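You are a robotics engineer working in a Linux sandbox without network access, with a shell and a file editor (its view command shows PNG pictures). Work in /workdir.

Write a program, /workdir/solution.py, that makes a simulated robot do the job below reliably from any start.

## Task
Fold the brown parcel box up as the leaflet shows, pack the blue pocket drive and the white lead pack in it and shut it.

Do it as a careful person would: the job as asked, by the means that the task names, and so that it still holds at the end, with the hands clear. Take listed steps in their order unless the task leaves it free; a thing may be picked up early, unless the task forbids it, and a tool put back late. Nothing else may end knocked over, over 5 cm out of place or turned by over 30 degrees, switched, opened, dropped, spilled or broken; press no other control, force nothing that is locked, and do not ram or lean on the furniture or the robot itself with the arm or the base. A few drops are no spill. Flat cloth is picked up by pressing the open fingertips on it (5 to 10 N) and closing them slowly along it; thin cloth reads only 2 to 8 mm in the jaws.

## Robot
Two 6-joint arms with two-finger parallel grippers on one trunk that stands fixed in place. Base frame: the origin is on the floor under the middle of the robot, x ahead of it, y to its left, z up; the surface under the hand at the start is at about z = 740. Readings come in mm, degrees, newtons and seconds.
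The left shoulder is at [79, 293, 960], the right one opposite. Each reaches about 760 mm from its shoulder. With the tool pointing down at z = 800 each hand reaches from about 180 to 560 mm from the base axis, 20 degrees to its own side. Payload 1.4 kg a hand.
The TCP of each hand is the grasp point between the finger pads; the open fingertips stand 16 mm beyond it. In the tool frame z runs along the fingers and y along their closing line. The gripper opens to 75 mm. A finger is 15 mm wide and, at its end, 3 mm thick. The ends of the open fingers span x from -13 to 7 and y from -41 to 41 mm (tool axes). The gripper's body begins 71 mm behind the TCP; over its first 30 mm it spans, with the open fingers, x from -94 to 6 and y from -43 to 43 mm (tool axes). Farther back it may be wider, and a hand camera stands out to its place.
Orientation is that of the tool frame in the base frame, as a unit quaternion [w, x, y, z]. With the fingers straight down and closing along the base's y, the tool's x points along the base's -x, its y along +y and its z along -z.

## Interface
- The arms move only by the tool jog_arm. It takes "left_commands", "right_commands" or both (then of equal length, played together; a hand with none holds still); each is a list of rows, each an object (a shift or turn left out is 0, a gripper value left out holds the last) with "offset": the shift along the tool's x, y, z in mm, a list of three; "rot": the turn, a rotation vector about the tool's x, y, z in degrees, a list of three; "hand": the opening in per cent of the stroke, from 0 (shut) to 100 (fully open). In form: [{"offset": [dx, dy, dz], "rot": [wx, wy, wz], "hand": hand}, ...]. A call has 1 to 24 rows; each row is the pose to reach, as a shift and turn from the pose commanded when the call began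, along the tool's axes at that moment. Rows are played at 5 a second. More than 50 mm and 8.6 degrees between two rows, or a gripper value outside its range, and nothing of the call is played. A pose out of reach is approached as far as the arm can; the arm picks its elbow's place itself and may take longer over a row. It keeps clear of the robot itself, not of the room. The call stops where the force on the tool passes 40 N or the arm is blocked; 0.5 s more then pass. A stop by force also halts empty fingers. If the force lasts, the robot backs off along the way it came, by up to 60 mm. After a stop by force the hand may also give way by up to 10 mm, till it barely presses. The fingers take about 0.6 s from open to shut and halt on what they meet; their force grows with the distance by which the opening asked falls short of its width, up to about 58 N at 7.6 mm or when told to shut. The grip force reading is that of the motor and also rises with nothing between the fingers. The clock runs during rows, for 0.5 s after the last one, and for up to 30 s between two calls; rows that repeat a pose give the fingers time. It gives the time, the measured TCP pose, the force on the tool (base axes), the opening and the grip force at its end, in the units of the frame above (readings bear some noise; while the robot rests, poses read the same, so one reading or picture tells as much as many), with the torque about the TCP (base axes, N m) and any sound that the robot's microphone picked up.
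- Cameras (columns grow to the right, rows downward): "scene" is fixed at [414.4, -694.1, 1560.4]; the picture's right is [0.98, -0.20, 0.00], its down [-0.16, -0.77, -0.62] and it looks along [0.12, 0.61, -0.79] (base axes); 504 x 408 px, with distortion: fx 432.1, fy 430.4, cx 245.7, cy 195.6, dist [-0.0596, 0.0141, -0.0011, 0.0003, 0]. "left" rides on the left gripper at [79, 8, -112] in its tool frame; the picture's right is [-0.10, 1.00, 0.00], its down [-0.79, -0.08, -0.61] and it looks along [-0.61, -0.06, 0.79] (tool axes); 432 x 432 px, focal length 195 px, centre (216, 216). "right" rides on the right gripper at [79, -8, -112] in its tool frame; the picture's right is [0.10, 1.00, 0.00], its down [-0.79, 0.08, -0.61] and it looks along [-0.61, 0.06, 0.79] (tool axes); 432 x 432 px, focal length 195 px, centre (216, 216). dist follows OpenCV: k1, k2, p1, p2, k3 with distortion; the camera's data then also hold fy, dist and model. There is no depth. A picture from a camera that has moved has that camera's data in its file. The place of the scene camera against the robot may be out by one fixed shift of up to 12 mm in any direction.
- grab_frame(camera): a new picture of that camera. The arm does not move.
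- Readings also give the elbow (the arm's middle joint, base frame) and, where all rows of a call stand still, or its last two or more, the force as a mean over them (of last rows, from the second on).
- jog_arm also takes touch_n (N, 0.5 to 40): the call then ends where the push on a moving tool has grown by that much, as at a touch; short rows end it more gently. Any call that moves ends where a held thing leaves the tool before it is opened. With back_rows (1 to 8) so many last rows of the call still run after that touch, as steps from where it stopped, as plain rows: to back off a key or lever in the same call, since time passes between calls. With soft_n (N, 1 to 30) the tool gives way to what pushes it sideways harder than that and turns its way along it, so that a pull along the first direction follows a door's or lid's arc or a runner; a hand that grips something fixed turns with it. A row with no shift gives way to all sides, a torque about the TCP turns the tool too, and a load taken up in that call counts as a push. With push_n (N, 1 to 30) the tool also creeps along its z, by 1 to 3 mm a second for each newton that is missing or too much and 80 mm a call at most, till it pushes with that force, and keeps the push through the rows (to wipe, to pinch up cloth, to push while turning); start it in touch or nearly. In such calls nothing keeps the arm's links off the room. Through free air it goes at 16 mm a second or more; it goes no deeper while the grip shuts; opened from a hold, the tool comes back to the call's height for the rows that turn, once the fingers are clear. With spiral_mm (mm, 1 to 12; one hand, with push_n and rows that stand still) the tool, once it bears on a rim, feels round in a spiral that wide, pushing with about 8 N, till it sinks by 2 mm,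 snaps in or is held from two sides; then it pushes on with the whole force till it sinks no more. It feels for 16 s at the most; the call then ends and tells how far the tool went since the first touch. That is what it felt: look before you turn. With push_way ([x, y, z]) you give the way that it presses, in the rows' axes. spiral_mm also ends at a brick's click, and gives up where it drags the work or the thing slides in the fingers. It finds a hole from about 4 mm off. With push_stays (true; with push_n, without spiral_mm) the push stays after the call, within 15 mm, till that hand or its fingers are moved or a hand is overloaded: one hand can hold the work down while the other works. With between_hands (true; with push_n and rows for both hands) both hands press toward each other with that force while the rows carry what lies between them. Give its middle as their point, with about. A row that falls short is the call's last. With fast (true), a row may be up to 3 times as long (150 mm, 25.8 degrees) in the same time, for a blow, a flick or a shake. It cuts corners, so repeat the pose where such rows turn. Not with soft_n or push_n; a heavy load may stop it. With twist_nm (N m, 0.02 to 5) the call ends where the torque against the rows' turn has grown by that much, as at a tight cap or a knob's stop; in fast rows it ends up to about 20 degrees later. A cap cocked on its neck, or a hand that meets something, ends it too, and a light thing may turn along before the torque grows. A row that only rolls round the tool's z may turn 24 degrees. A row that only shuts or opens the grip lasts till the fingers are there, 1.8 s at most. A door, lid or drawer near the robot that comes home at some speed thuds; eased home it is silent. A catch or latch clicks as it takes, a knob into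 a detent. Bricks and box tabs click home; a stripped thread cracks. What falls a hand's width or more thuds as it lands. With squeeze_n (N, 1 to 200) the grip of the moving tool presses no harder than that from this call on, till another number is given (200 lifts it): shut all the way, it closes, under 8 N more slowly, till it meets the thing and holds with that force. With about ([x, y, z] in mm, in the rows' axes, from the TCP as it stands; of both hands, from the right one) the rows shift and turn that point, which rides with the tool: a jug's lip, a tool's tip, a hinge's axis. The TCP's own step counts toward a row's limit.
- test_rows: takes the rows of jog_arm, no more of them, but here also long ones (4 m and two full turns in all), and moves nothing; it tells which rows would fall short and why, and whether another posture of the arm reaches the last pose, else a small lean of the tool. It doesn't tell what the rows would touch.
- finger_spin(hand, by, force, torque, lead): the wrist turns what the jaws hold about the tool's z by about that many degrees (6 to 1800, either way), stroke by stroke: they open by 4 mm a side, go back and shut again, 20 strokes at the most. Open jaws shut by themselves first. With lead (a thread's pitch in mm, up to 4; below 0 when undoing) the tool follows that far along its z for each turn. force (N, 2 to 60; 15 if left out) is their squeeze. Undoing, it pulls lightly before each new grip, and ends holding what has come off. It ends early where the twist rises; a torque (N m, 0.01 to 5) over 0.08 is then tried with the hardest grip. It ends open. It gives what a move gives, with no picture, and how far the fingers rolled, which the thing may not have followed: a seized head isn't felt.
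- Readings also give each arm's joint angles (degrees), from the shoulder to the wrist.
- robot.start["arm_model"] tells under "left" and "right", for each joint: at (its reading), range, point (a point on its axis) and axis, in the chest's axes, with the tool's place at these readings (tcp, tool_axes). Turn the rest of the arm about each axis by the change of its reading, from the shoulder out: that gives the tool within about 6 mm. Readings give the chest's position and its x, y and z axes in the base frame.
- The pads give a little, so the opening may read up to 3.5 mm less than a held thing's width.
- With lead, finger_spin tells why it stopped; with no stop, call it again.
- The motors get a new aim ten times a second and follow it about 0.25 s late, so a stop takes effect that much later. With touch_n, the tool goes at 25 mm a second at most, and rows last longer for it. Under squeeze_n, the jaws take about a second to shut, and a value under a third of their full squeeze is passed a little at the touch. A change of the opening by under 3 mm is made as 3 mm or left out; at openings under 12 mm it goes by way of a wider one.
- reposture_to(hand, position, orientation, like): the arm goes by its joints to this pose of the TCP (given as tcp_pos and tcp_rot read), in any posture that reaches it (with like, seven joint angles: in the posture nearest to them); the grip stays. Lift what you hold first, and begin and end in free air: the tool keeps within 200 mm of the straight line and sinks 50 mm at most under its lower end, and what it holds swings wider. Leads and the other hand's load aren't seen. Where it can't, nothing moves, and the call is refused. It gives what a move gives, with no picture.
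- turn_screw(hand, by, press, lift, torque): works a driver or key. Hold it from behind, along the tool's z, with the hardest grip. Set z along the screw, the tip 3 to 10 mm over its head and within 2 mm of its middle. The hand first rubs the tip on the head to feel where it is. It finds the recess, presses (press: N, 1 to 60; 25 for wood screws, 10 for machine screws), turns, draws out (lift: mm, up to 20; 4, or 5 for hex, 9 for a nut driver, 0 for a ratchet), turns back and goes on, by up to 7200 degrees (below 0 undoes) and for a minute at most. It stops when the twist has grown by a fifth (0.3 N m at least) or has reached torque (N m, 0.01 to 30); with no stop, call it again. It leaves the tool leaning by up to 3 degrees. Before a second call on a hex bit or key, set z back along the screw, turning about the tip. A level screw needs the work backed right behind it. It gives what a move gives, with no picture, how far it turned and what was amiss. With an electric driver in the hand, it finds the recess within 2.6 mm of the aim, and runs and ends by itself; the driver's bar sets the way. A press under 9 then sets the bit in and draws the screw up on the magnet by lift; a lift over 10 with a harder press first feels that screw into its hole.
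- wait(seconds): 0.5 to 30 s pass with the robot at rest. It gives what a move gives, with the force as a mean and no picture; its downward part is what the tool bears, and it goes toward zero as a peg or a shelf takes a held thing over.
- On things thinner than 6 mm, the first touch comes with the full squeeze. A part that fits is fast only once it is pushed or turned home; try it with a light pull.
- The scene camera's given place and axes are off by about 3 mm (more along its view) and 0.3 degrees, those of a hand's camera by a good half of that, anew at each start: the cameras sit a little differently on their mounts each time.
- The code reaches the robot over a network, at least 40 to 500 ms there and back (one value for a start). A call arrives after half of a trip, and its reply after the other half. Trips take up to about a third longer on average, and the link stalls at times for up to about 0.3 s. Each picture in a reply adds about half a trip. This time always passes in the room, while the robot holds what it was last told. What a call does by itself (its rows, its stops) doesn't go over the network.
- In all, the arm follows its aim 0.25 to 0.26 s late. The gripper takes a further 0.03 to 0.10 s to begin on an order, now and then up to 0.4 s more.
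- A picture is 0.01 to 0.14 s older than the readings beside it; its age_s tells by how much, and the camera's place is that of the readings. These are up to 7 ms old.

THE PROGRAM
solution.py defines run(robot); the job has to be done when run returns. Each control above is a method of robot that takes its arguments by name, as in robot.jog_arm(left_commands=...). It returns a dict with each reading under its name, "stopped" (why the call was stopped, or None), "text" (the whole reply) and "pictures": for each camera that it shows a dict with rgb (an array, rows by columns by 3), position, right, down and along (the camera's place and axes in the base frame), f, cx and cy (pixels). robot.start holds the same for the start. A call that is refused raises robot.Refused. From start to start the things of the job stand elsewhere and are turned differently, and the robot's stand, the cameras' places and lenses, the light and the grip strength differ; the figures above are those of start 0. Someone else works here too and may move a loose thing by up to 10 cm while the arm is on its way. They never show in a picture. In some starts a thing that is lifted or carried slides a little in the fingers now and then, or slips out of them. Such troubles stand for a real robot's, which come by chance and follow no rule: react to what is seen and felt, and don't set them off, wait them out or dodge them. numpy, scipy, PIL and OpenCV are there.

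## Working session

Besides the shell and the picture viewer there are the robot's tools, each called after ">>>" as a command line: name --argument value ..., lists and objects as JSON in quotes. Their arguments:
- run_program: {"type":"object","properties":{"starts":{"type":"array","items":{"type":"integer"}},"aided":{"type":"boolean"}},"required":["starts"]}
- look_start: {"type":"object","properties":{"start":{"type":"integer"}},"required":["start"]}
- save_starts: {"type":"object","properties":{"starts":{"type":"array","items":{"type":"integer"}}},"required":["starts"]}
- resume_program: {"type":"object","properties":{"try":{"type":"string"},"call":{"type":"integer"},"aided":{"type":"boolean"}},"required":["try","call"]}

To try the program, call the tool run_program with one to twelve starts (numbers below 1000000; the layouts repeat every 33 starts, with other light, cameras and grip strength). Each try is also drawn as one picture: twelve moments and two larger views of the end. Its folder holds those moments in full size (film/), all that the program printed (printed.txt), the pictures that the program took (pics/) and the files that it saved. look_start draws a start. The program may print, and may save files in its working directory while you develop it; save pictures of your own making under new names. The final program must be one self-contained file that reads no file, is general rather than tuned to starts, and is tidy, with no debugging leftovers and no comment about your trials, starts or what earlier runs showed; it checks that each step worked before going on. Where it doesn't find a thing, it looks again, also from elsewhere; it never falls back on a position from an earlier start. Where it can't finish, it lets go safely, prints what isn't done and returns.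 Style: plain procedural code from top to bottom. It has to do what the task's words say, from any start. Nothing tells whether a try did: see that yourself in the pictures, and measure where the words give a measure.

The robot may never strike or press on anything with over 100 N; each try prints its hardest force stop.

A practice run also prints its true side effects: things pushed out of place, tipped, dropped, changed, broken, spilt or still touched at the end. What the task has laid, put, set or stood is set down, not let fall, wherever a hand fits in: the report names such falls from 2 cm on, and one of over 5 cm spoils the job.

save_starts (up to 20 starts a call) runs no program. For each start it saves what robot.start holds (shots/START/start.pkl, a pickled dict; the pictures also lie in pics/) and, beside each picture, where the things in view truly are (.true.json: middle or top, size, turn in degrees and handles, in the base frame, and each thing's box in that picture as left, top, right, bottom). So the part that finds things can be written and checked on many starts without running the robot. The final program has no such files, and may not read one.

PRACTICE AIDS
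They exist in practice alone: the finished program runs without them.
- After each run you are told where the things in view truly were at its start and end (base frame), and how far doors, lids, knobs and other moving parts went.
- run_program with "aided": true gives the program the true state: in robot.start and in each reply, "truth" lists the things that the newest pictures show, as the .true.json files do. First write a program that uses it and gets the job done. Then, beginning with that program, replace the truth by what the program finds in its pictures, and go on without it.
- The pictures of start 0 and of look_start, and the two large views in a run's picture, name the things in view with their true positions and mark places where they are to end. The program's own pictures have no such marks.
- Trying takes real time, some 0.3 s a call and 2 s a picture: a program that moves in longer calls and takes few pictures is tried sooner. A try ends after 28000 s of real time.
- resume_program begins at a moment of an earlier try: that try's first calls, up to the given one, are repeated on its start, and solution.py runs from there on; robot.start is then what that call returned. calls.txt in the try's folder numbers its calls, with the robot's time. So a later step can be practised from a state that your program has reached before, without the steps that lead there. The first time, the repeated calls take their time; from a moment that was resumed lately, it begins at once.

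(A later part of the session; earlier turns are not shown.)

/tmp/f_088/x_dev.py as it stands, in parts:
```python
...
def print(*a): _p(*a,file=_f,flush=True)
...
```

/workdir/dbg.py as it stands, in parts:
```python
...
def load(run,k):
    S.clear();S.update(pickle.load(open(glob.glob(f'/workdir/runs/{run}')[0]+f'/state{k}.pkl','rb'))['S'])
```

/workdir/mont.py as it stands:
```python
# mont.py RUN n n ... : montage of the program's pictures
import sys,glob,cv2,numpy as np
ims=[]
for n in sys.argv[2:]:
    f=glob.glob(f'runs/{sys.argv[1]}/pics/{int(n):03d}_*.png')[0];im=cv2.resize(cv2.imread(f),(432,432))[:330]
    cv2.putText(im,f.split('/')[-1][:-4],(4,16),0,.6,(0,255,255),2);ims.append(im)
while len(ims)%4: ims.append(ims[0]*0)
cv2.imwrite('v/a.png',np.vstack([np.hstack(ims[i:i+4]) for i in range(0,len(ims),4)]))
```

```bash
cd /workdir && awk '$2>100 && $2<240 {printf "%s %s %s; ",$1,$2,$4}' runs/088_start153/calls.txt; echo; ls runs/088_start153/pics/*.png | sed 's/.*\///' | head -45 | tr '\n' ' '; python3 - <<'EOF'
import json,glob,numpy as np
np.set_printoptions(suppress=True,precision=2)
for f in sorted(glob.glob('/workdir/runs/088_start153/pics/*.json')):
    n=int(f.split('/')[-1][:3])
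    if 55<n<125:
        j=json.load(open(f));print(f.split('/')[-1],np.round(j['position']),np.array(j['along']))
EOF
ls -d runs/*start21 runs/*start54 runs/*start120 2>/dev/null; for d in $(ls -d runs/07[3-9]*start54 runs/080*start54 2>/dev/null); do echo $d; sed -n '/^== 1/,/^== 2/p' $d/out.txt | cut -c1-150; done
```

```text
37 104.2 jog_arm; 38 104.5 grab_frame; 39 112.8 jog_arm; 40 114.3 jog_arm; 41 114.7 grab_frame; 42 117.5 jog_arm; 43 117.9 grab_frame; 44 120.2 jog_arm; 45 120.6 grab_frame; 46 123.4 jog_arm; 47 126.2 jog_arm; 48 126.6 grab_frame; 49 129.4 jog_arm; 50 129.7 grab_frame; 51 137.7 jog_arm; 52 140.3 jog_arm; 53 141.6 jog_arm; 54 141.9 grab_frame; 55 144.3 jog_arm; 56 147.1 jog_arm; 57 150.4 jog_arm; 58 152.2 jog_arm; 59 154.9 jog_arm; 60 156.2 jog_arm; 61 159.2 jog_arm; 62 162.5 jog_arm; 63 163.6 reposture_to; 64 167.2 jog_arm; 65 168.2 reposture_to; 66 169.5 jog_arm; 67 169.8 grab_frame; 68 171.1 reposture_to; 69 175.1 jog_arm; 70 177.1 jog_arm; 71 180.8 jog_arm; 72 182.2 jog_arm; 73 183.7 jog_arm; 74 184.8 reposture_to; 75 190.3 jog_arm; 76 190.7 grab_frame; 77 196.7 jog_arm; 78 197.9 jog_arm; 79 198.2 grab_frame; 80 200.7 jog_arm; 81 203.7 jog_arm; 82 208.6 jog_arm; 83 210.4 jog_arm; 84 213.1 jog_arm; 85 214.3 jog_arm; 86 216.8 jog_arm; 87 220.2 jog_arm; 88 220.5 grab_frame; 89 223.1 jog_arm; 90 225.8 jog_arm; 91 229.9 jog_arm; 92 232.9 jog_arm; 93 234.1 jog_arm; 94 237.6 jog_arm; 95 238.0 grab_frame; 
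000_left.png 000_right.png 000_scene.png 001_scene.png 005_right.png 008_right.png 010_right.png 013_right.png 016_right.png 021_right.png 023_right.png 026_right.png 032_left.png 035_left.png 037_left.png 041_left.png 043_left.png 047_left.png 050_left.png 053_left.png 057_scene.png 059_left.png 061_left.png 065_right.png 067_right.png 072_left.png 088_left.png 099_left.png 103_left.png 114_right.png 122_right.png 124_right.png 132_right.png 135_right.png 143_right.png 145_right.png 154_right.png 163_right.png 165_right.png 174_right.png 182_right.png 184_right.png 192_right.png 194_right.png 202_right.png 057_scene.json [  -7.  443. 1683.] [ 0.4  -0.43 -0.81]
059_left.json [ 429.  456. 1030.] [-0.05 -0.85 -0.52]
061_left.json [ 450.  254. 1029.] [-0.05 -0.86 -0.5 ]
065_right.json [ 424. -251. 1032.] [-0.05  0.88 -0.47]
067_right.json [ 422. -526. 1033.] [-0.03  0.87 -0.5 ]
072_left.json [359. 215. 921.] [ 0.51 -0.68 -0.53]
088_left.json [541. 184. 920.] [ 0.23 -0.92 -0.32]
099_left.json [485. 243. 939.] [-0.05 -0.86 -0.5 ]
103_left.json [357. 120. 920.] [ 0.83 -0.22 -0.52]
114_right.json [ 402. -384.  941.] [-0.2   0.85 -0.49]
122_right.json [ 382. -363.  917.] [ 0.5   0.81 -0.31]
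124_right.json [ 402. -383.  939.] [-0.21  0.85 -0.48]
runs/075_start54
runs/076_start54
runs/077_start54
runs/079_start54
runs/075_start54
== 1 clear_the_table call 50 t 121.3 
  !! 66 ['take:1654', 'move_item:1681'] ['stopped in row 3 (left hand): the force on the tool passed its limit at 40 N (the readings are from after th
Setting the pocket drive aside: stopped in row 3 (left hand): the force on the tool passed its limit at 40 N (the readings are from after the stop); t
== 2 fold_sides call 85 t 188.0 
runs/076_start54
== 1 clear_the_table call 50 t 126.4 
Setting the lead pack aside: the lead pack is not rightly in the fingers.
  !! 78 ['take:1691', 'move_item:1720'] ['stopped in row 3 (left hand): the force on the tool passed its limit at 40 N (the readings are from after th
Setting the pocket drive aside: stopped in row 3 (left hand): the force on the tool passed its limit at 40 N (the readings are from after the stop); t
  !! 88 ['take:1691', 'move_item:1720'] ['stopped in row 2 (left hand): the force on the tool passed its limit at 40 N (the readings are from after th
Setting the pocket drive aside: stopped in row 2 (left hand): the force on the tool passed its limit at 40 N (the readings are from after the stop); t
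  !! 98 ['take:1691', 'move_item:1720'] ['stopped in row 2 (left hand): the force on the tool passed its limit at 40 N (the readings are from after th
Setting the pocket drive aside: stopped in row 2 (left hand): the force on the tool passed its limit at 40 N (the readings are from after the stop); t
  !! 108 ['take:1691', 'move_item:1720'] ['stopped in row 3 (left hand): the force on the tool passed its limit at 40 N (the readings are from after t
Setting the pocket drive aside: stopped in row 3 (left hand): the force on the tool passed its limit at 40 N (the readings are from after the stop); t
FAILED Setting the pocket drive aside did not work 
real 322
runs/077_start54
== 1 clear_the_table call 50 t 127.7 
== 2 fold_sides call 80 t 201.0 
runs/079_start54
== 1 clear_the_table call 50 t 124.2 
== 2 fold_sides call 78 t 192.7 
```

```bash
cd /workdir && cat f/a_geometry.py
```

```text
"""Folds a parcel box from its flat blank, packs the drive and the lead pack in it and shuts it."""
import re
from contextlib import suppress

import cv2
import numpy as np
from scipy.optimize import least_squares
from scipy.spatial.transform import Rotation

X, Y, Z = np.eye(3)
NONE = np.zeros(3)
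HANDS = ('left', 'right')
SIDE = {'left': 1.0, 'right': -1.0}
TABLE = 740.0
TIP = 16.0
OPEN = 75.0

# What is known during a run: the robot, its last reply, the commanded poses, the fitted arms, the things.
S = {}


class Failed(Exception):
    """A step that did not work."""


# ---------------------------------------------------------------- geometry

def sin(degrees):
    return np.sin(np.radians(degrees))


def cos(degrees):
    return np.cos(np.radians(degrees))


def bearing(y, x):
    return np.degrees(np.arctan2(y, x))


def wrapped(degrees):
    return (degrees + 180) % 360 - 180


def dot(a, b):
    return (a * b).sum(-1)


def unit(v):
    return np.asarray(v, float) / (np.linalg.norm(v, axis=-1, keepdims=True) + 1e-12)


def turn(axis, degrees=1.0):
    return cv2.Rodrigues(np.radians(degrees) * np.asarray(axis, float))[0]


def turn_vector(R):
    return np.degrees(Rotation.from_matrix(R).as_rotvec())


def frame(p=NONE, R=np.eye(3)):
    T = np.eye(4)
    T[:3, :3], T[:3, 3] = R, p
    return T


def inv(T):
    return frame(-T[:3, :3].T @ T[:3, 3], T[:3, :3].T)


def at(T, points):
    return np.asarray(points, float) @ T[:3, :3].T + T[:3, 3]


def spread_over(frames, points):
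    return points @ frames[:, :3, :3].transpose(0, 2, 1) + frames[:, None, :3, 3]


def blend(A, B, t):
    R = A[:3, :3] @ turn(turn_vector(A[:3, :3].T @ B[:3, :3]), t)
    return frame(A[:3, 3] + t * (B[:3, 3] - A[:3, 3]), R)


def apart(A, B):
    return np.linalg.norm(A[:3, 3] - B[:3, 3]), np.linalg.norm(turn_vector(A[:3, :3].T @ B[:3, :3]))


def on_table(places, flip=1.0):
    """Frames on the table for places (x, y, heading); a flip of -1 mirrors the frame's x."""
    x, y, heading = np.moveaxis(np.asarray(places, float), -1, 0)
    T = np.tile(np.eye(4), x.shape + (1, 1))
    T[..., 0, 0], T[..., 1, 0] = flip * cos(heading), flip * sin(heading)
    T[..., 0, 1], T[..., 1, 1] = -sin(heading), cos(heading)
    T[..., 0, 3], T[..., 1, 3], T[..., 2, 3] = x, y, TABLE
    return T


def lattice(*ranges):
    return np.stack(np.meshgrid(*ranges, indexing='ij'), -1).reshape(-1, len(ranges)).astype(float)


def around(reach, step):
    return np.arange(-int(reach / step), int(reach / step) + 1) * float(step)


def tool_axes(camera_side, lean=0.0):
    """Axes of a tool that points down, its camera to that side and its top leaning the same way."""
    x = unit(camera_side)
    return turn(np.cross(Z, x), lean) @ np.column_stack([x, np.cross(-Z, x), -Z])


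def touch(point, R, gap=0.0, push=NONE, way=X, across=-3.0, jaws=None):
    """A waypoint: of jaws open by gap, the fingertip that lies that way is at the point and pushes so there."""
    point = np.asarray(point, float)
    pose = frame(point - R @ (across, np.sign(R[:, 1] @ way) * gap / 2, TIP), R)
    return dict(pose=pose, jaws=gap if jaws is None else jaws, push=np.asarray(push, float), point=point)


def moved(T, waypoint):
    """The waypoint carried along by T; a mirroring T swaps the fingers."""
    pose = T @ waypoint['pose'] @ np.diag([1, np.sign(np.linalg.det(T)), 1, 1])
    return dict(waypoint, pose=pose, push=T[:3, :3] @ waypoint['push'], point=at(T, waypoint['point']))


def beside(waypoint, shift, jaws=None):
    """The waypoint shifted, with no push."""
    return dict(moved(frame(shift), waypoint), push=NONE, jaws=waypoint['jaws'] if jaws is None else jaws)


# ---------------------------------------------------------------- the arms

UPPER, FORE, WRIST, FORE_BEND = 264.0, 252.2, 74.0, 103.77
WRIST_IN_TOOL = np.array([-44.0, 0.0, -166.3])
LOW = np.array([-140.0, -88.0, 16.0, -88.0, -88.0, -118.0])
HIGH = np.array([140.0, 118.0, 175.0, 88.0, 88.0, 118.0])
LONGEST, STAND = 514.0, 162.0
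TOOL_CORNERS = np.array([(105, 0, -112), (-94, 45, -85), (-94, -45, -85), (0, 70, -60), (0, -70, -60)])
TOOL_OUTLINE = np.vstack([TOOL_CORNERS, (-90, 72, -55), (-90, -72, -55)])

# What is fitted for each arm: joint offsets, shift and tilt of its mount, turn and shift of its camera.
ARM_MEAN = np.array([0, 0.5, 0, 0, 0, 0] + [0, 0, -2] + [0, -1.0] + [0, 0, 0] + [0, 0, 0], float)
ARM_SPREAD = np.array([1.5, 1, 1, 3, 3, 3] + [10, 6, 4] + [0.3, 0.4] + [0.2] * 3 + [1.5] * 3, float)

# Degrees for each N m: what a joint bends unread, and what its motor yields; then its play in degrees.
SAG = np.array([0.03, 0.03, 0.06, 0.2, 0.38, 0.12])
GIVE = np.array([0.22, 0.19, 0.28, 4.4, 4.8, 4.6])
PLAY = np.array([0.0, 0.0, 0.0, 0.1, 0.12, 0.2])


def arm_base(hand):
    return np.array([60.0, 300.0 * SIDE[hand], 960.0])


def chain(hand, q):
    """Points and axes of the six joints, and the tool's pose."""
    out, across, _ = turn(Z, q[0]).T
    rise = np.array([90 - q[1], FORE_BEND - q[1] - q[2], 90 - q[1] - q[2] - q[3]])
    links = np.outer(cos(rise), out) + np.outer(sin(rise), Z)
    shoulder = arm_base(hand) + 20 * out
    elbow = shoulder + UPPER * links[0]
    knuckle = elbow + FORE * links[1]
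    wrist = knuckle + WRIST * links[2]
    hinge = sin(rise[2]) * out - cos(rise[2]) * Z
    R = np.column_stack([hinge, across, links[2]]) @ turn(X, q[4]) @ turn(Z, q[5])
    points = np.array([arm_base(hand), shoulder, elbow, knuckle, wrist, wrist])
    return points, np.array([Z, across, across, across, hinge, R[:, 2]]), frame(wrist - R @ WRIST_IN_TOOL, R)


def joints_for(hand, T):
    """Joint angles for tool poses, and by how many mm the arm could stretch farther."""
    R = T[..., :3, :3]
    wrist = R @ WRIST_IN_TOOL + T[..., :3, 3] - arm_base(hand)
    out = unit(wrist * (1, 1, 0))
    across = np.cross(Z, out)
    lean = np.clip(dot(R[..., 2], across), -0.9999, 0.9999)
    link = unit(R[..., 2] - lean[..., None] * across)
    hinge = np.cross(across, link)
    knuckle = wrist - WRIST * link
    r, h = dot(knuckle, out) - 20, knuckle[..., 2]
    d = np.clip(np.hypot(r, h), 20, UPPER + FORE - 0.01)
    q1 = 90 - bearing(h, r) - np.degrees(np.arccos((UPPER**2 + d**2 - FORE**2) / (2 * UPPER * d)))
    q2 = np.degrees(np.arccos((d**2 - UPPER**2 - FORE**2) / (2 * UPPER * FORE))) + FORE_BEND - 90
    pitch = wrapped(bearing(link[..., 2], dot(link, out)) + 90) - 90
    q = np.stack([bearing(out[..., 1], out[..., 0]), q1, q2, 90 - q1 - q2 - pitch, -np.degrees(np.arcsin(lean)),
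                  bearing(-dot(R[..., 1], hinge), dot(R[..., 0], hinge))], -1)
    return q, LONGEST - np.hypot(r, h)


def joint_errors(hand, q, fit):
    """True minus read joint angles: offsets, and sag and play under the arm's weight."""
    points, axes, T = chain(hand, q)
    centres = np.array([points[0], (points[1] + points[2]) / 2, (points[2] + points[3]) / 2,
                        (points[3] + points[4]) / 2, at(T, (-44, 0, -150)), at(T, (-35, 0, -85))])
    weights = np.triu(np.tile([0.0, 14.7, 9.8, 4.9, 3.9, 6.9], (6, 1)))
    lever = (weights @ centres - weights.sum(1)[:, None] * points) / 1000
    torque = lever[:, 0] * axes[:, 1] - lever[:, 1] * axes[:, 0]
    return fit[:6] + SAG * torque + PLAY * np.tanh(torque / 0.05)


def mount(hand, fit):
    return frame(arm_base(hand) + fit[6:9], turn((*fit[9:11], 0))) @ frame(-arm_base(hand))


def true_pose(hand, read, fit):
    q = joints_for(hand, read)[0]
    return mount(hand, fit) @ chain(hand, q + joint_errors(hand, q, fit))[2]


def from_stand(T):
    """How far a hand in these poses keeps from the robot's own stand."""
    return (T[..., 0, :3] @ TOOL_OUTLINE.T).min(-1) + T[..., 0, 3] - STAND


def command_for(hand, waypoint):
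    """The pose to command so that the soft arm truly stands at the waypoint and pushes as it says."""
    fit = S['fit'][hand]
    back = inv(mount(hand, fit))
    q = joints_for(hand, back @ waypoint['pose'])[0]
    points, axes, _ = chain(hand, q)
    torque = dot(np.cross(at(back, waypoint['point']) - points, waypoint['push']), axes) / 1000
    T = chain(hand, np.clip(q - joint_errors(hand, q, fit) + GIVE * torque, LOW, HIGH))[2]
    if waypoint['push'][2] < -21:
        # A hard push turns the commanded hand far toward the stand, where the robot would not let it go.
        T[:3, 3] += max(14 - from_stand(T), 0) * (X - T[0, 2] * T[:3, 2])
    return T


def reach_margin(hand, T):
    """How far true tool poses are from the arm's limits and the robot's stand, in degrees or steps of 3 mm."""
    fit = S['fit'][hand]
    q, stretch = joints_for(hand, inv(mount(hand, fit)) @ T)
    q = q - fit[:6]
    return np.minimum(np.minimum(q - LOW, HIGH - q).min(-1), np.minimum(stretch, from_stand(T)) / 3)


def read_pose(reply, hand):
    w, x, y, z = reply[hand + '_tcp_rot']
    return frame(reply[hand + '_tcp_pos'], Rotation.from_quat([x, y, z, w]).as_matrix())
```

```bash
cd /workdir && python3 mont.py 088_start153 57 59 61 72 88 99 103 114; python3 - <<'EOF'
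import cv2,numpy as np
a=[cv2.imread(f'/workdir/runs/088_start153/film/{n}.png') for n in ('03_138s','04_197s','05_276s')]
print(a[0].shape);cv2.imwrite('/workdir/v/b.png',np.hstack(a))
EOF
```

```text
(400, 640, 3)
```

View /workdir/v/a.png

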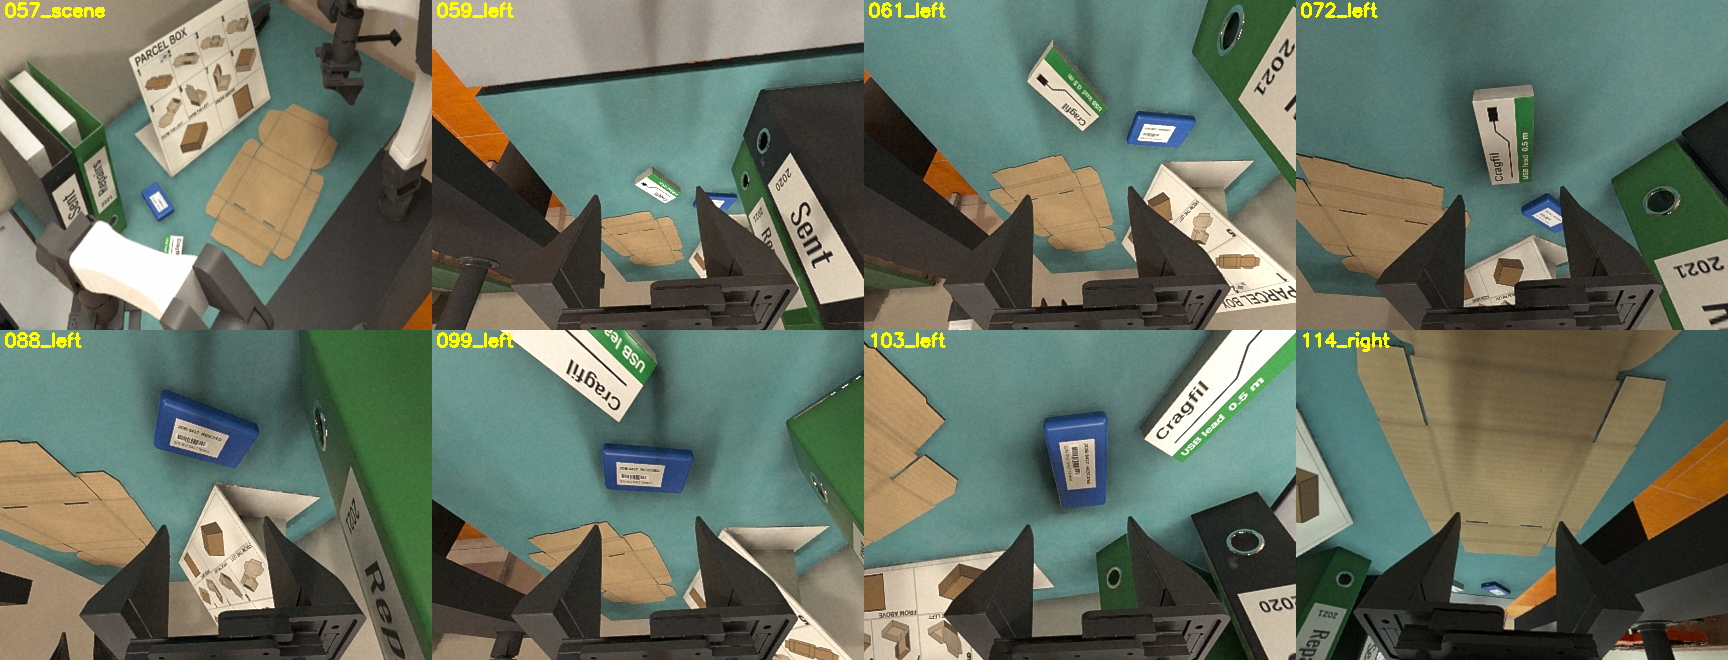

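View /workdir/v/b.png

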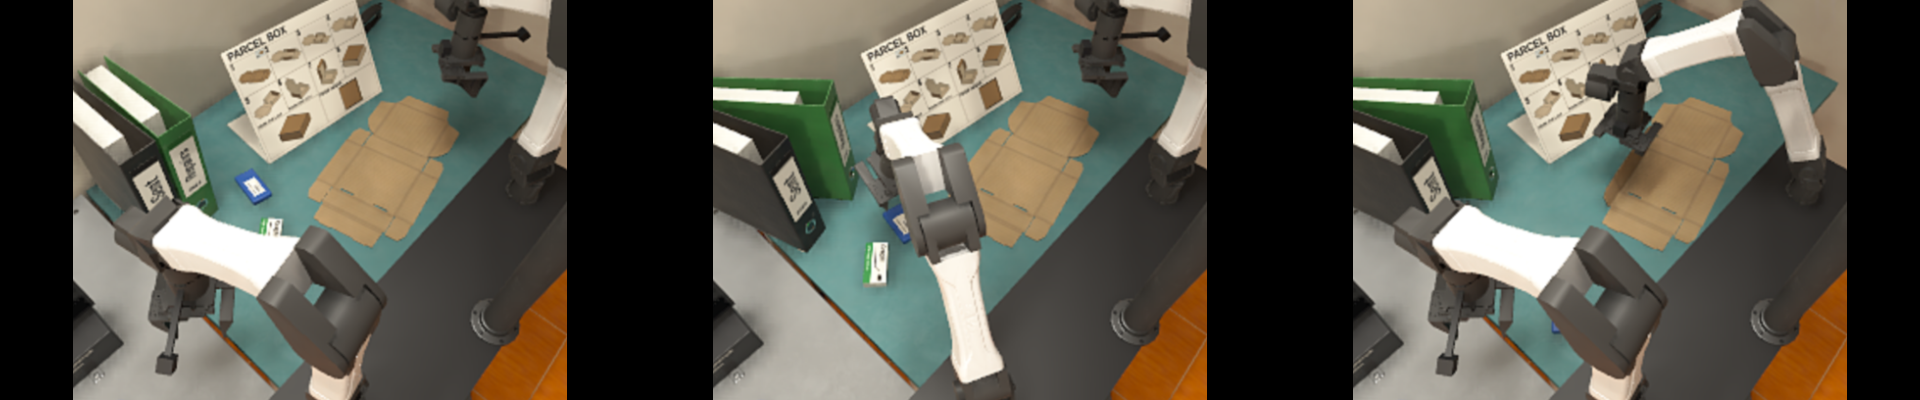

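>>> save_starts --starts '[153]'

```text
shots/153: start.pkl, pics/000_scene.true.json, pics/000_right.true.json, pics/000_left.true.json
```

```bash
cd /workdir && cat runs/088_start153/pics/072_left.json; cat runs/088_start153/pics/057_scene.json; cat f/c_vision.py
```

```text
{"position": [359.0, 215.1, 921.3], "right": [0.8162, 0.5765, 0.0378], "down": [0.278, -0.4493, 0.849], "along": [0.5065, -0.6825, -0.527], "f": 195.0, "cx": 216.0, "cy": 216.0, "age_s": 0.034}{"position": [-7.0, 443.2, 1683.3], "right": [-0.7352, -0.6779, 0.0], "down": [-0.5467, 0.593, -0.5912], "along": [0.4007, -0.4346, -0.8065], "f": 479.4, "cx": 245.7, "cy": 195.6, "fy": 477.5, "dist": [-0.0596, 0.0141, -0.0011, 0.0003, 0], "model": "radial", "age_s": 0.073}# ---------------------------------------------------------------- seeing

def new_view(picture):
    """A picture with its camera's pose and a mask for each colour, told apart from the table's own hue."""
    rgb = picture['rgb'].astype(np.float32)
    light = np.log(cv2.GaussianBlur(rgb, (0, 0), 0.7) + 4)
    red, blue, bright = light[..., 0] - light[..., 1], light[..., 2] - light[..., 1], light[..., 1]
    teal = np.where((np.abs(blue) < 0.33) & (bright > 4), red, 9)
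    top = teal < min(np.percentile(teal, 1.5) + 0.16, 0)
    usual = [np.median(part[top]) for part in (red, blue, bright)] if top.mean() > 0.015 else (-0.36, 0.0, 4.8)
    red, blue, bright = red - usual[0], blue - usual[1], bright - usual[2]
    white = (np.abs(red - 0.33) < 0.17) & (np.abs(blue) < 0.18) & (bright > 0.15)
    green = (blue < -0.17) & (red < 0.3) & (bright > -0.3)
    drive = ((blue > 0.22) & (red < 0.35) & (bright > -1.5)).astype(np.uint8)
    for patch in cv2.findContours(drive, cv2.RETR_EXTERNAL, cv2.CHAIN_APPROX_SIMPLE)[0]:
        cv2.fillConvexPoly(drive, cv2.convexHull(patch), 1)
    shade = np.clip(-bright, 0.2, 1.2)
    brown = (red > 0.42) & (blue < -0.14) & (red - blue > 0.64) & (bright > -1.35)
    orange = (red > 0.6 + 0.16 * shade) | (blue < -0.4 - 0.35 * shade)
    masks = dict(table=(np.abs(red) < 0.16) & (np.abs(blue) < 0.16) & (bright > -1.1),
                 card=brown & ~orange, floor=brown & (red > 0.8),
                 blue=drive, white=(white | green) & (drive == 0))
    u, _, vt = np.linalg.svd(np.column_stack([picture['right'], picture['down'], picture['along']]))
    lens = {key: picture[key] for key in ('f', 'fy', 'cx', 'cy', 'dist') if key in picture}
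    return dict(lens, rgb=rgb, bright=bright, pose=frame(picture['position'], u @ vt),
                **{name: mask.astype(np.float32) for name, mask in masks.items()})


def pixels(view, points):
    """Pixel places of points given in the camera's frame."""
    depth = np.maximum(points[..., 2], 1.0)
    x, y = points[..., 0] / depth, points[..., 1] / depth
    if 'dist' in view:
        k1, k2, p1, p2, k3 = view['dist']
        r = np.minimum(x * x + y * y, 1.5)
        g = 1 + k1 * r + k2 * r**2 + k3 * r**3
        x, y = x * g + 2 * p1 * x * y + p2 * (r + 2 * x * x), y * g + p1 * (r + 2 * y * y) + 2 * p2 * x * y
    return np.stack([view['f'] * x + view['cx'], view.get('fy', view['f']) * y + view['cy']], -1)


def sample(image, uv):
    """The image's values at rows of pixel places; 0 outside it."""
    if uv.size == 0:
        return np.zeros(uv.shape[:-1] + image.shape[2:], np.float32)
    uv = np.clip(uv, -9, 9999).astype(np.float32)
    return cv2.remap(image, uv[..., 0], uv[..., 1], cv2.INTER_LINEAR, borderMode=cv2.BORDER_CONSTANT)


CELL = 4.0
CORNER = np.array([60.0, -840.0])
CELLS = (220, 360)


def top_view(views, colour, height=0.0):
    """Which cells of the table show that colour in one of the views."""
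    cells = CORNER + CELL * lattice(range(CELLS[0]), range(CELLS[1]))
    points = np.column_stack([cells, np.full(len(cells), TABLE + height)]).reshape(*CELLS, 3)
    return np.max([sample(view[colour], pixels(view, at(inv(view['pose']), points))) for view in views], 0)


def find_anywhere(views, thing):
    """The place where the flat thing's shape best matches its colour, seen from above, and how well (to 1)."""
    own, table = top_view(views, thing['colour'], thing['thick']), top_view(views, 'table', thing['thick'])
    offsets = lattice(*[around(360 if thing['angles'] else 80, CELL)] * 2)
    size, best = int(np.sqrt(len(offsets))), (-np.inf, None)
    for heading in range(0, 360 if thing['angles'] else 180, 5):
        cell = np.clip(offsets @ turn(Z, heading)[:2, :2] * 2 + 700, 0, 1399).astype(int)
        shape = (thing['chart'][cell[:, 1], cell[:, 0]] < 255).astype(np.float32).reshape(size, size)
        ring = cv2.dilate(shape, np.ones((9, 9))) - shape
        shape, ring = shape / shape.sum(), ring / ring.sum()
        score = (cv2.filter2D(own, -1, shape - ring, borderType=cv2.BORDER_CONSTANT)
                 + cv2.filter2D(table, -1, ring - shape, borderType=cv2.BORDER_CONSTANT)) / 2
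        peak = np.unravel_index(score.argmax(), CELLS)
        if score[peak] > best[0]:
            best = (score[peak], np.array([*(CORNER + CELL * np.array(peak)), heading]))
    return best[1], best[0]


def outline_in(view, thing, V, frames):
    """The edge points with nothing of the thing behind them: which, where on their panels, pixels and normals."""
    def seen(points):
        return pixels(view, at(V, placed(frames, thing['owner'], points)))

    points, normals = thing['points'], thing['normals']
    middle = seen(points)
    across = unit((seen(points + np.cross(Z, normals)) - middle)[:, ::-1] * (1, -1))
    across *= np.sign(dot(seen(points + normals) - middle, across))[:, None]
    points = points + np.outer(np.sign(dot(seen(points + Z) - middle, across)), Z) * thing['thick'] / 2
    uv, ahead = seen(points), at(V, placed(frames, thing['owner'], points))
    beside = ahead + np.pad(across, ((0, 0), (0, 1))) * ahead[:, 2:] * 2.5 / view['f']
    clear = cast(thing, frames, inv(V)[:3, 3], beside @ V[:3, :3], range(len(frames)))[1] < 0
    keep = clear & (ahead[:, 2] > 20) & (uv > 6).all(1) & (uv < np.array(view['bright'].shape[::-1]) - 7).all(1)
    return np.nonzero(keep)[0], points[keep], uv[keep], across[keep]


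def edges_near(view, colour, uv, across, reach):
    """How many pixels off each point that colour gives way to the background, and whether it does at all."""
    steps = np.arange(-reach - 3, reach + 3.01, 0.5)
    line = uv[:, None] + steps[:, None] * across[:, None]
    own, rgb = sample(view[colour], line), sample(view['rgb'], line)
    beyond = 1 - own if colour == 'card' and reach < 6 else sample(view['table'], line)
    inside = np.maximum(own[:, :-12], own[:, 2:-10])
    outside = np.maximum(beyond[:, 12:], beyond[:, 10:-2])
    hue = rgb - rgb.mean(-1, keepdims=True)
    change = np.linalg.norm(hue[:, 4:-8] - hue[:, 8:-4], axis=-1)
    score = change * (inside > 0.6) * (outside > 0.6) * (1 - 0.5 * np.abs(steps[6:-6]) / reach)
    best, rows = score.argmax(1), np.arange(len(uv))
    window = hue[rows[:, None], best[:, None] + np.arange(13)]
    first, last = window[:, :3].mean(1, keepdims=True), window[:, -3:].mean(1, keepdims=True)
    share = np.clip(dot(window - last, first - last) / (dot(first - last, first - last) + 1e-6), 0, 1)
    return steps[best] + (share.sum(1) - 0.5) / 2, score[rows, best] > 3


def search_place(views, thing, reach, swing):
    """Shifts the thing to where its outline best parts its colour from the table's, in ever finer steps."""
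    frames = panel_frames(thing, thing['angles'])
    while reach > 4:
        step = max(reach / 8, 2.0)
        shifts = lattice(around(reach, step), around(reach, step), around(swing, max(swing / 6, 0.7)))
        poses = on_table(thing['place'] + shifts, thing['flip'])
        score = -np.linalg.norm(shifts * (1, 1, 3), axis=1) / reach
        for view in views:
            which = outline_in(view, thing, inv(view['pose']) @ pose_of(thing), frames)[0][::2]
            V, background = inv(view['pose']) @ poses, view['table'] + view['floor'] - view[thing['colour']]
            for side in (1, -1):
                points = thing['points'][which] + side * (step + 1) * thing['normals'][which]
                ahead = spread_over(V, placed(frames, thing['owner'][which], points))
                score += side * sample(background, pixels(view, ahead)).sum(1)
        thing['place'] = thing['place'] + shifts[score.argmax()]
        reach, swing = reach / 5, swing / 4


def search_crease(views, box, name, low, high):
    """Sets a crease to the angle that best explains where card is seen and how its faces are shaded."""
    moving = swung_by(box, [name])
    angles, step = np.linspace(low, high, min(21, int(high - low) + 2), retstep=True)
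    choices = [panel_frames(box, {**box['angles'], name: angle}) for angle in angles]
    cost = 0.01 * (angles - box['angles'][name])**2
    for view in views:
        row, column = np.nonzero((view['card'] + view['table'] + view['floor'])[::2, ::2])
        card, bright = view['card'][::2, ::2][row, column] > 0, view['bright'][::2, ::2][row, column]
        C = inv(pose_of(box)) @ view['pose']
        rays = np.column_stack([2 * column - view['cx'], 2 * row - view['cy'], 0 * row + view['f']]) @ C[:3, :3].T
        near = np.max([cast(box, frames, C[:3, 3], rays, moving)[1] for frames in choices[::2]], 0) >= 0
        rays, card, bright = rays[near], card[near], bright[near]
        behind, fixed = cast(box, choices[0], C[:3, 3], rays, set(range(len(box['panels']))) - set(moving))
        for i, frames in enumerate(choices):
            depth, face = cast(box, frames, C[:3, 3], rays, moving)
            face = np.where(depth < behind, face, fixed) + 1
            shade = np.bincount(face, bright * card) / (np.bincount(face, card) + 1e-6)
            unlike = np.minimum(((bright - shade[face]) / 0.4)**2, 0.7)
            cost[i] += np.where(card == (face > 0), unlike * card, 1.0).sum()
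    box['angles'][name] = angles[cost.argmin()]
    if step > 1.5:
        search_crease(views, box, name, box['angles'][name] - step, box['angles'][name] + step)


def fit_outline(views, thing, reaches, loose=None, place_spread=20.0, camera_spread=(0.12, 0.6)):
    """Fits the thing's place, the loose creases (name: spread) and the cameras' errors to the edges in the views.

    Gives the share of the outline that lies where it should, the thing's pose in each camera, and the slopes."""
    names = list(loose or {})
    n = 3 + len(names)
    spread = np.concatenate([np.array([1, 1, 0.4]) * place_spread, [loose[name] for name in names],
                             np.tile(np.repeat(camera_spread, 3), len(views))])
    place, angles = thing['place'], thing['angles']

    def state(x):
        x = x * spread
        B = on_table(place + x[:3], thing['flip'])
        bent = {**angles, **{name: angles[name] + change for name, change in zip(names, x[3:n])}}
        cameras = [frame(e[3:], turn(e[:3])) @ inv(view['pose']) @ B for view, e in zip(views, x[n:].reshape(-1, 6))]
        return place + x[:3], bent, panel_frames(thing, bent), cameras

    def misfit(x):
        _, _, frames, cameras = state(x)
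        errors = [dot(pixels(view, at(V, placed(frames, owner, points))) - found, across)
                  for view, V, (owner, points, found, across) in zip(views, cameras, matches)]
        errors = np.concatenate(errors) / soft
        return np.concatenate([np.sign(errors) * np.sqrt(np.log1p(errors**2)) * soft, x * 0.7])

    x = np.zeros(len(spread))
    for reach in reaches:
        _, _, frames, cameras = state(x)
        matches, soft, right, wrong = [], max(reach / 5, 0.7), 0, 0
        for view, V in zip(views, cameras):
            which, points, uv, across = outline_in(view, thing, V, frames)
            off, found = edges_near(view, thing['colour'], uv, across, reach)
            edges = uv + off[:, None] * across
            matches.append((thing['owner'][which][found], points[found], edges[found], across[found]))
            beside = uv[:, None] + np.array([[-3.0], [3.0]]) * across[:, None]
            astray = (sample(view['table'], beside)[:, 0] > 0.5) | (sample(view[thing['colour']], beside)[:, 1] > 0.5)
            right, wrong = right + (found & (np.abs(off) < 2)).sum(), wrong + (astray & ~found).sum()
        result = least_squares(misfit, x, max_nfev=5)
        x = result.x
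    thing['place'], thing['angles'], _, cameras = state(x)
    return right / (right + wrong + 5), cameras, result.jac / spread
```

```bash
cd /workdir; cmp solution.py /tmp/final_088.py && echo same; wc -l solution.py; ls runs | grep 088; ls runs/088_start153 runs/088_start153/film
```

```text
same
2004 solution.py
088_start144
088_start145
088_start146
088_start147
088_start148
088_start149
088_start150
088_start151
088_start152
088_start153
088_start154
088_start155
runs/088_start153:
calls.txt
film
film.png
pics
printed.txt
solution.py

runs/088_start153/film:
00_0s.png
01_33s.png
02_74s.png
03_138s.png
04_197s.png
05_276s.png
06_394s.png
07_545s.png
08_714s.png
09_886s.png
10_1044s.png
11_1204s.png
```

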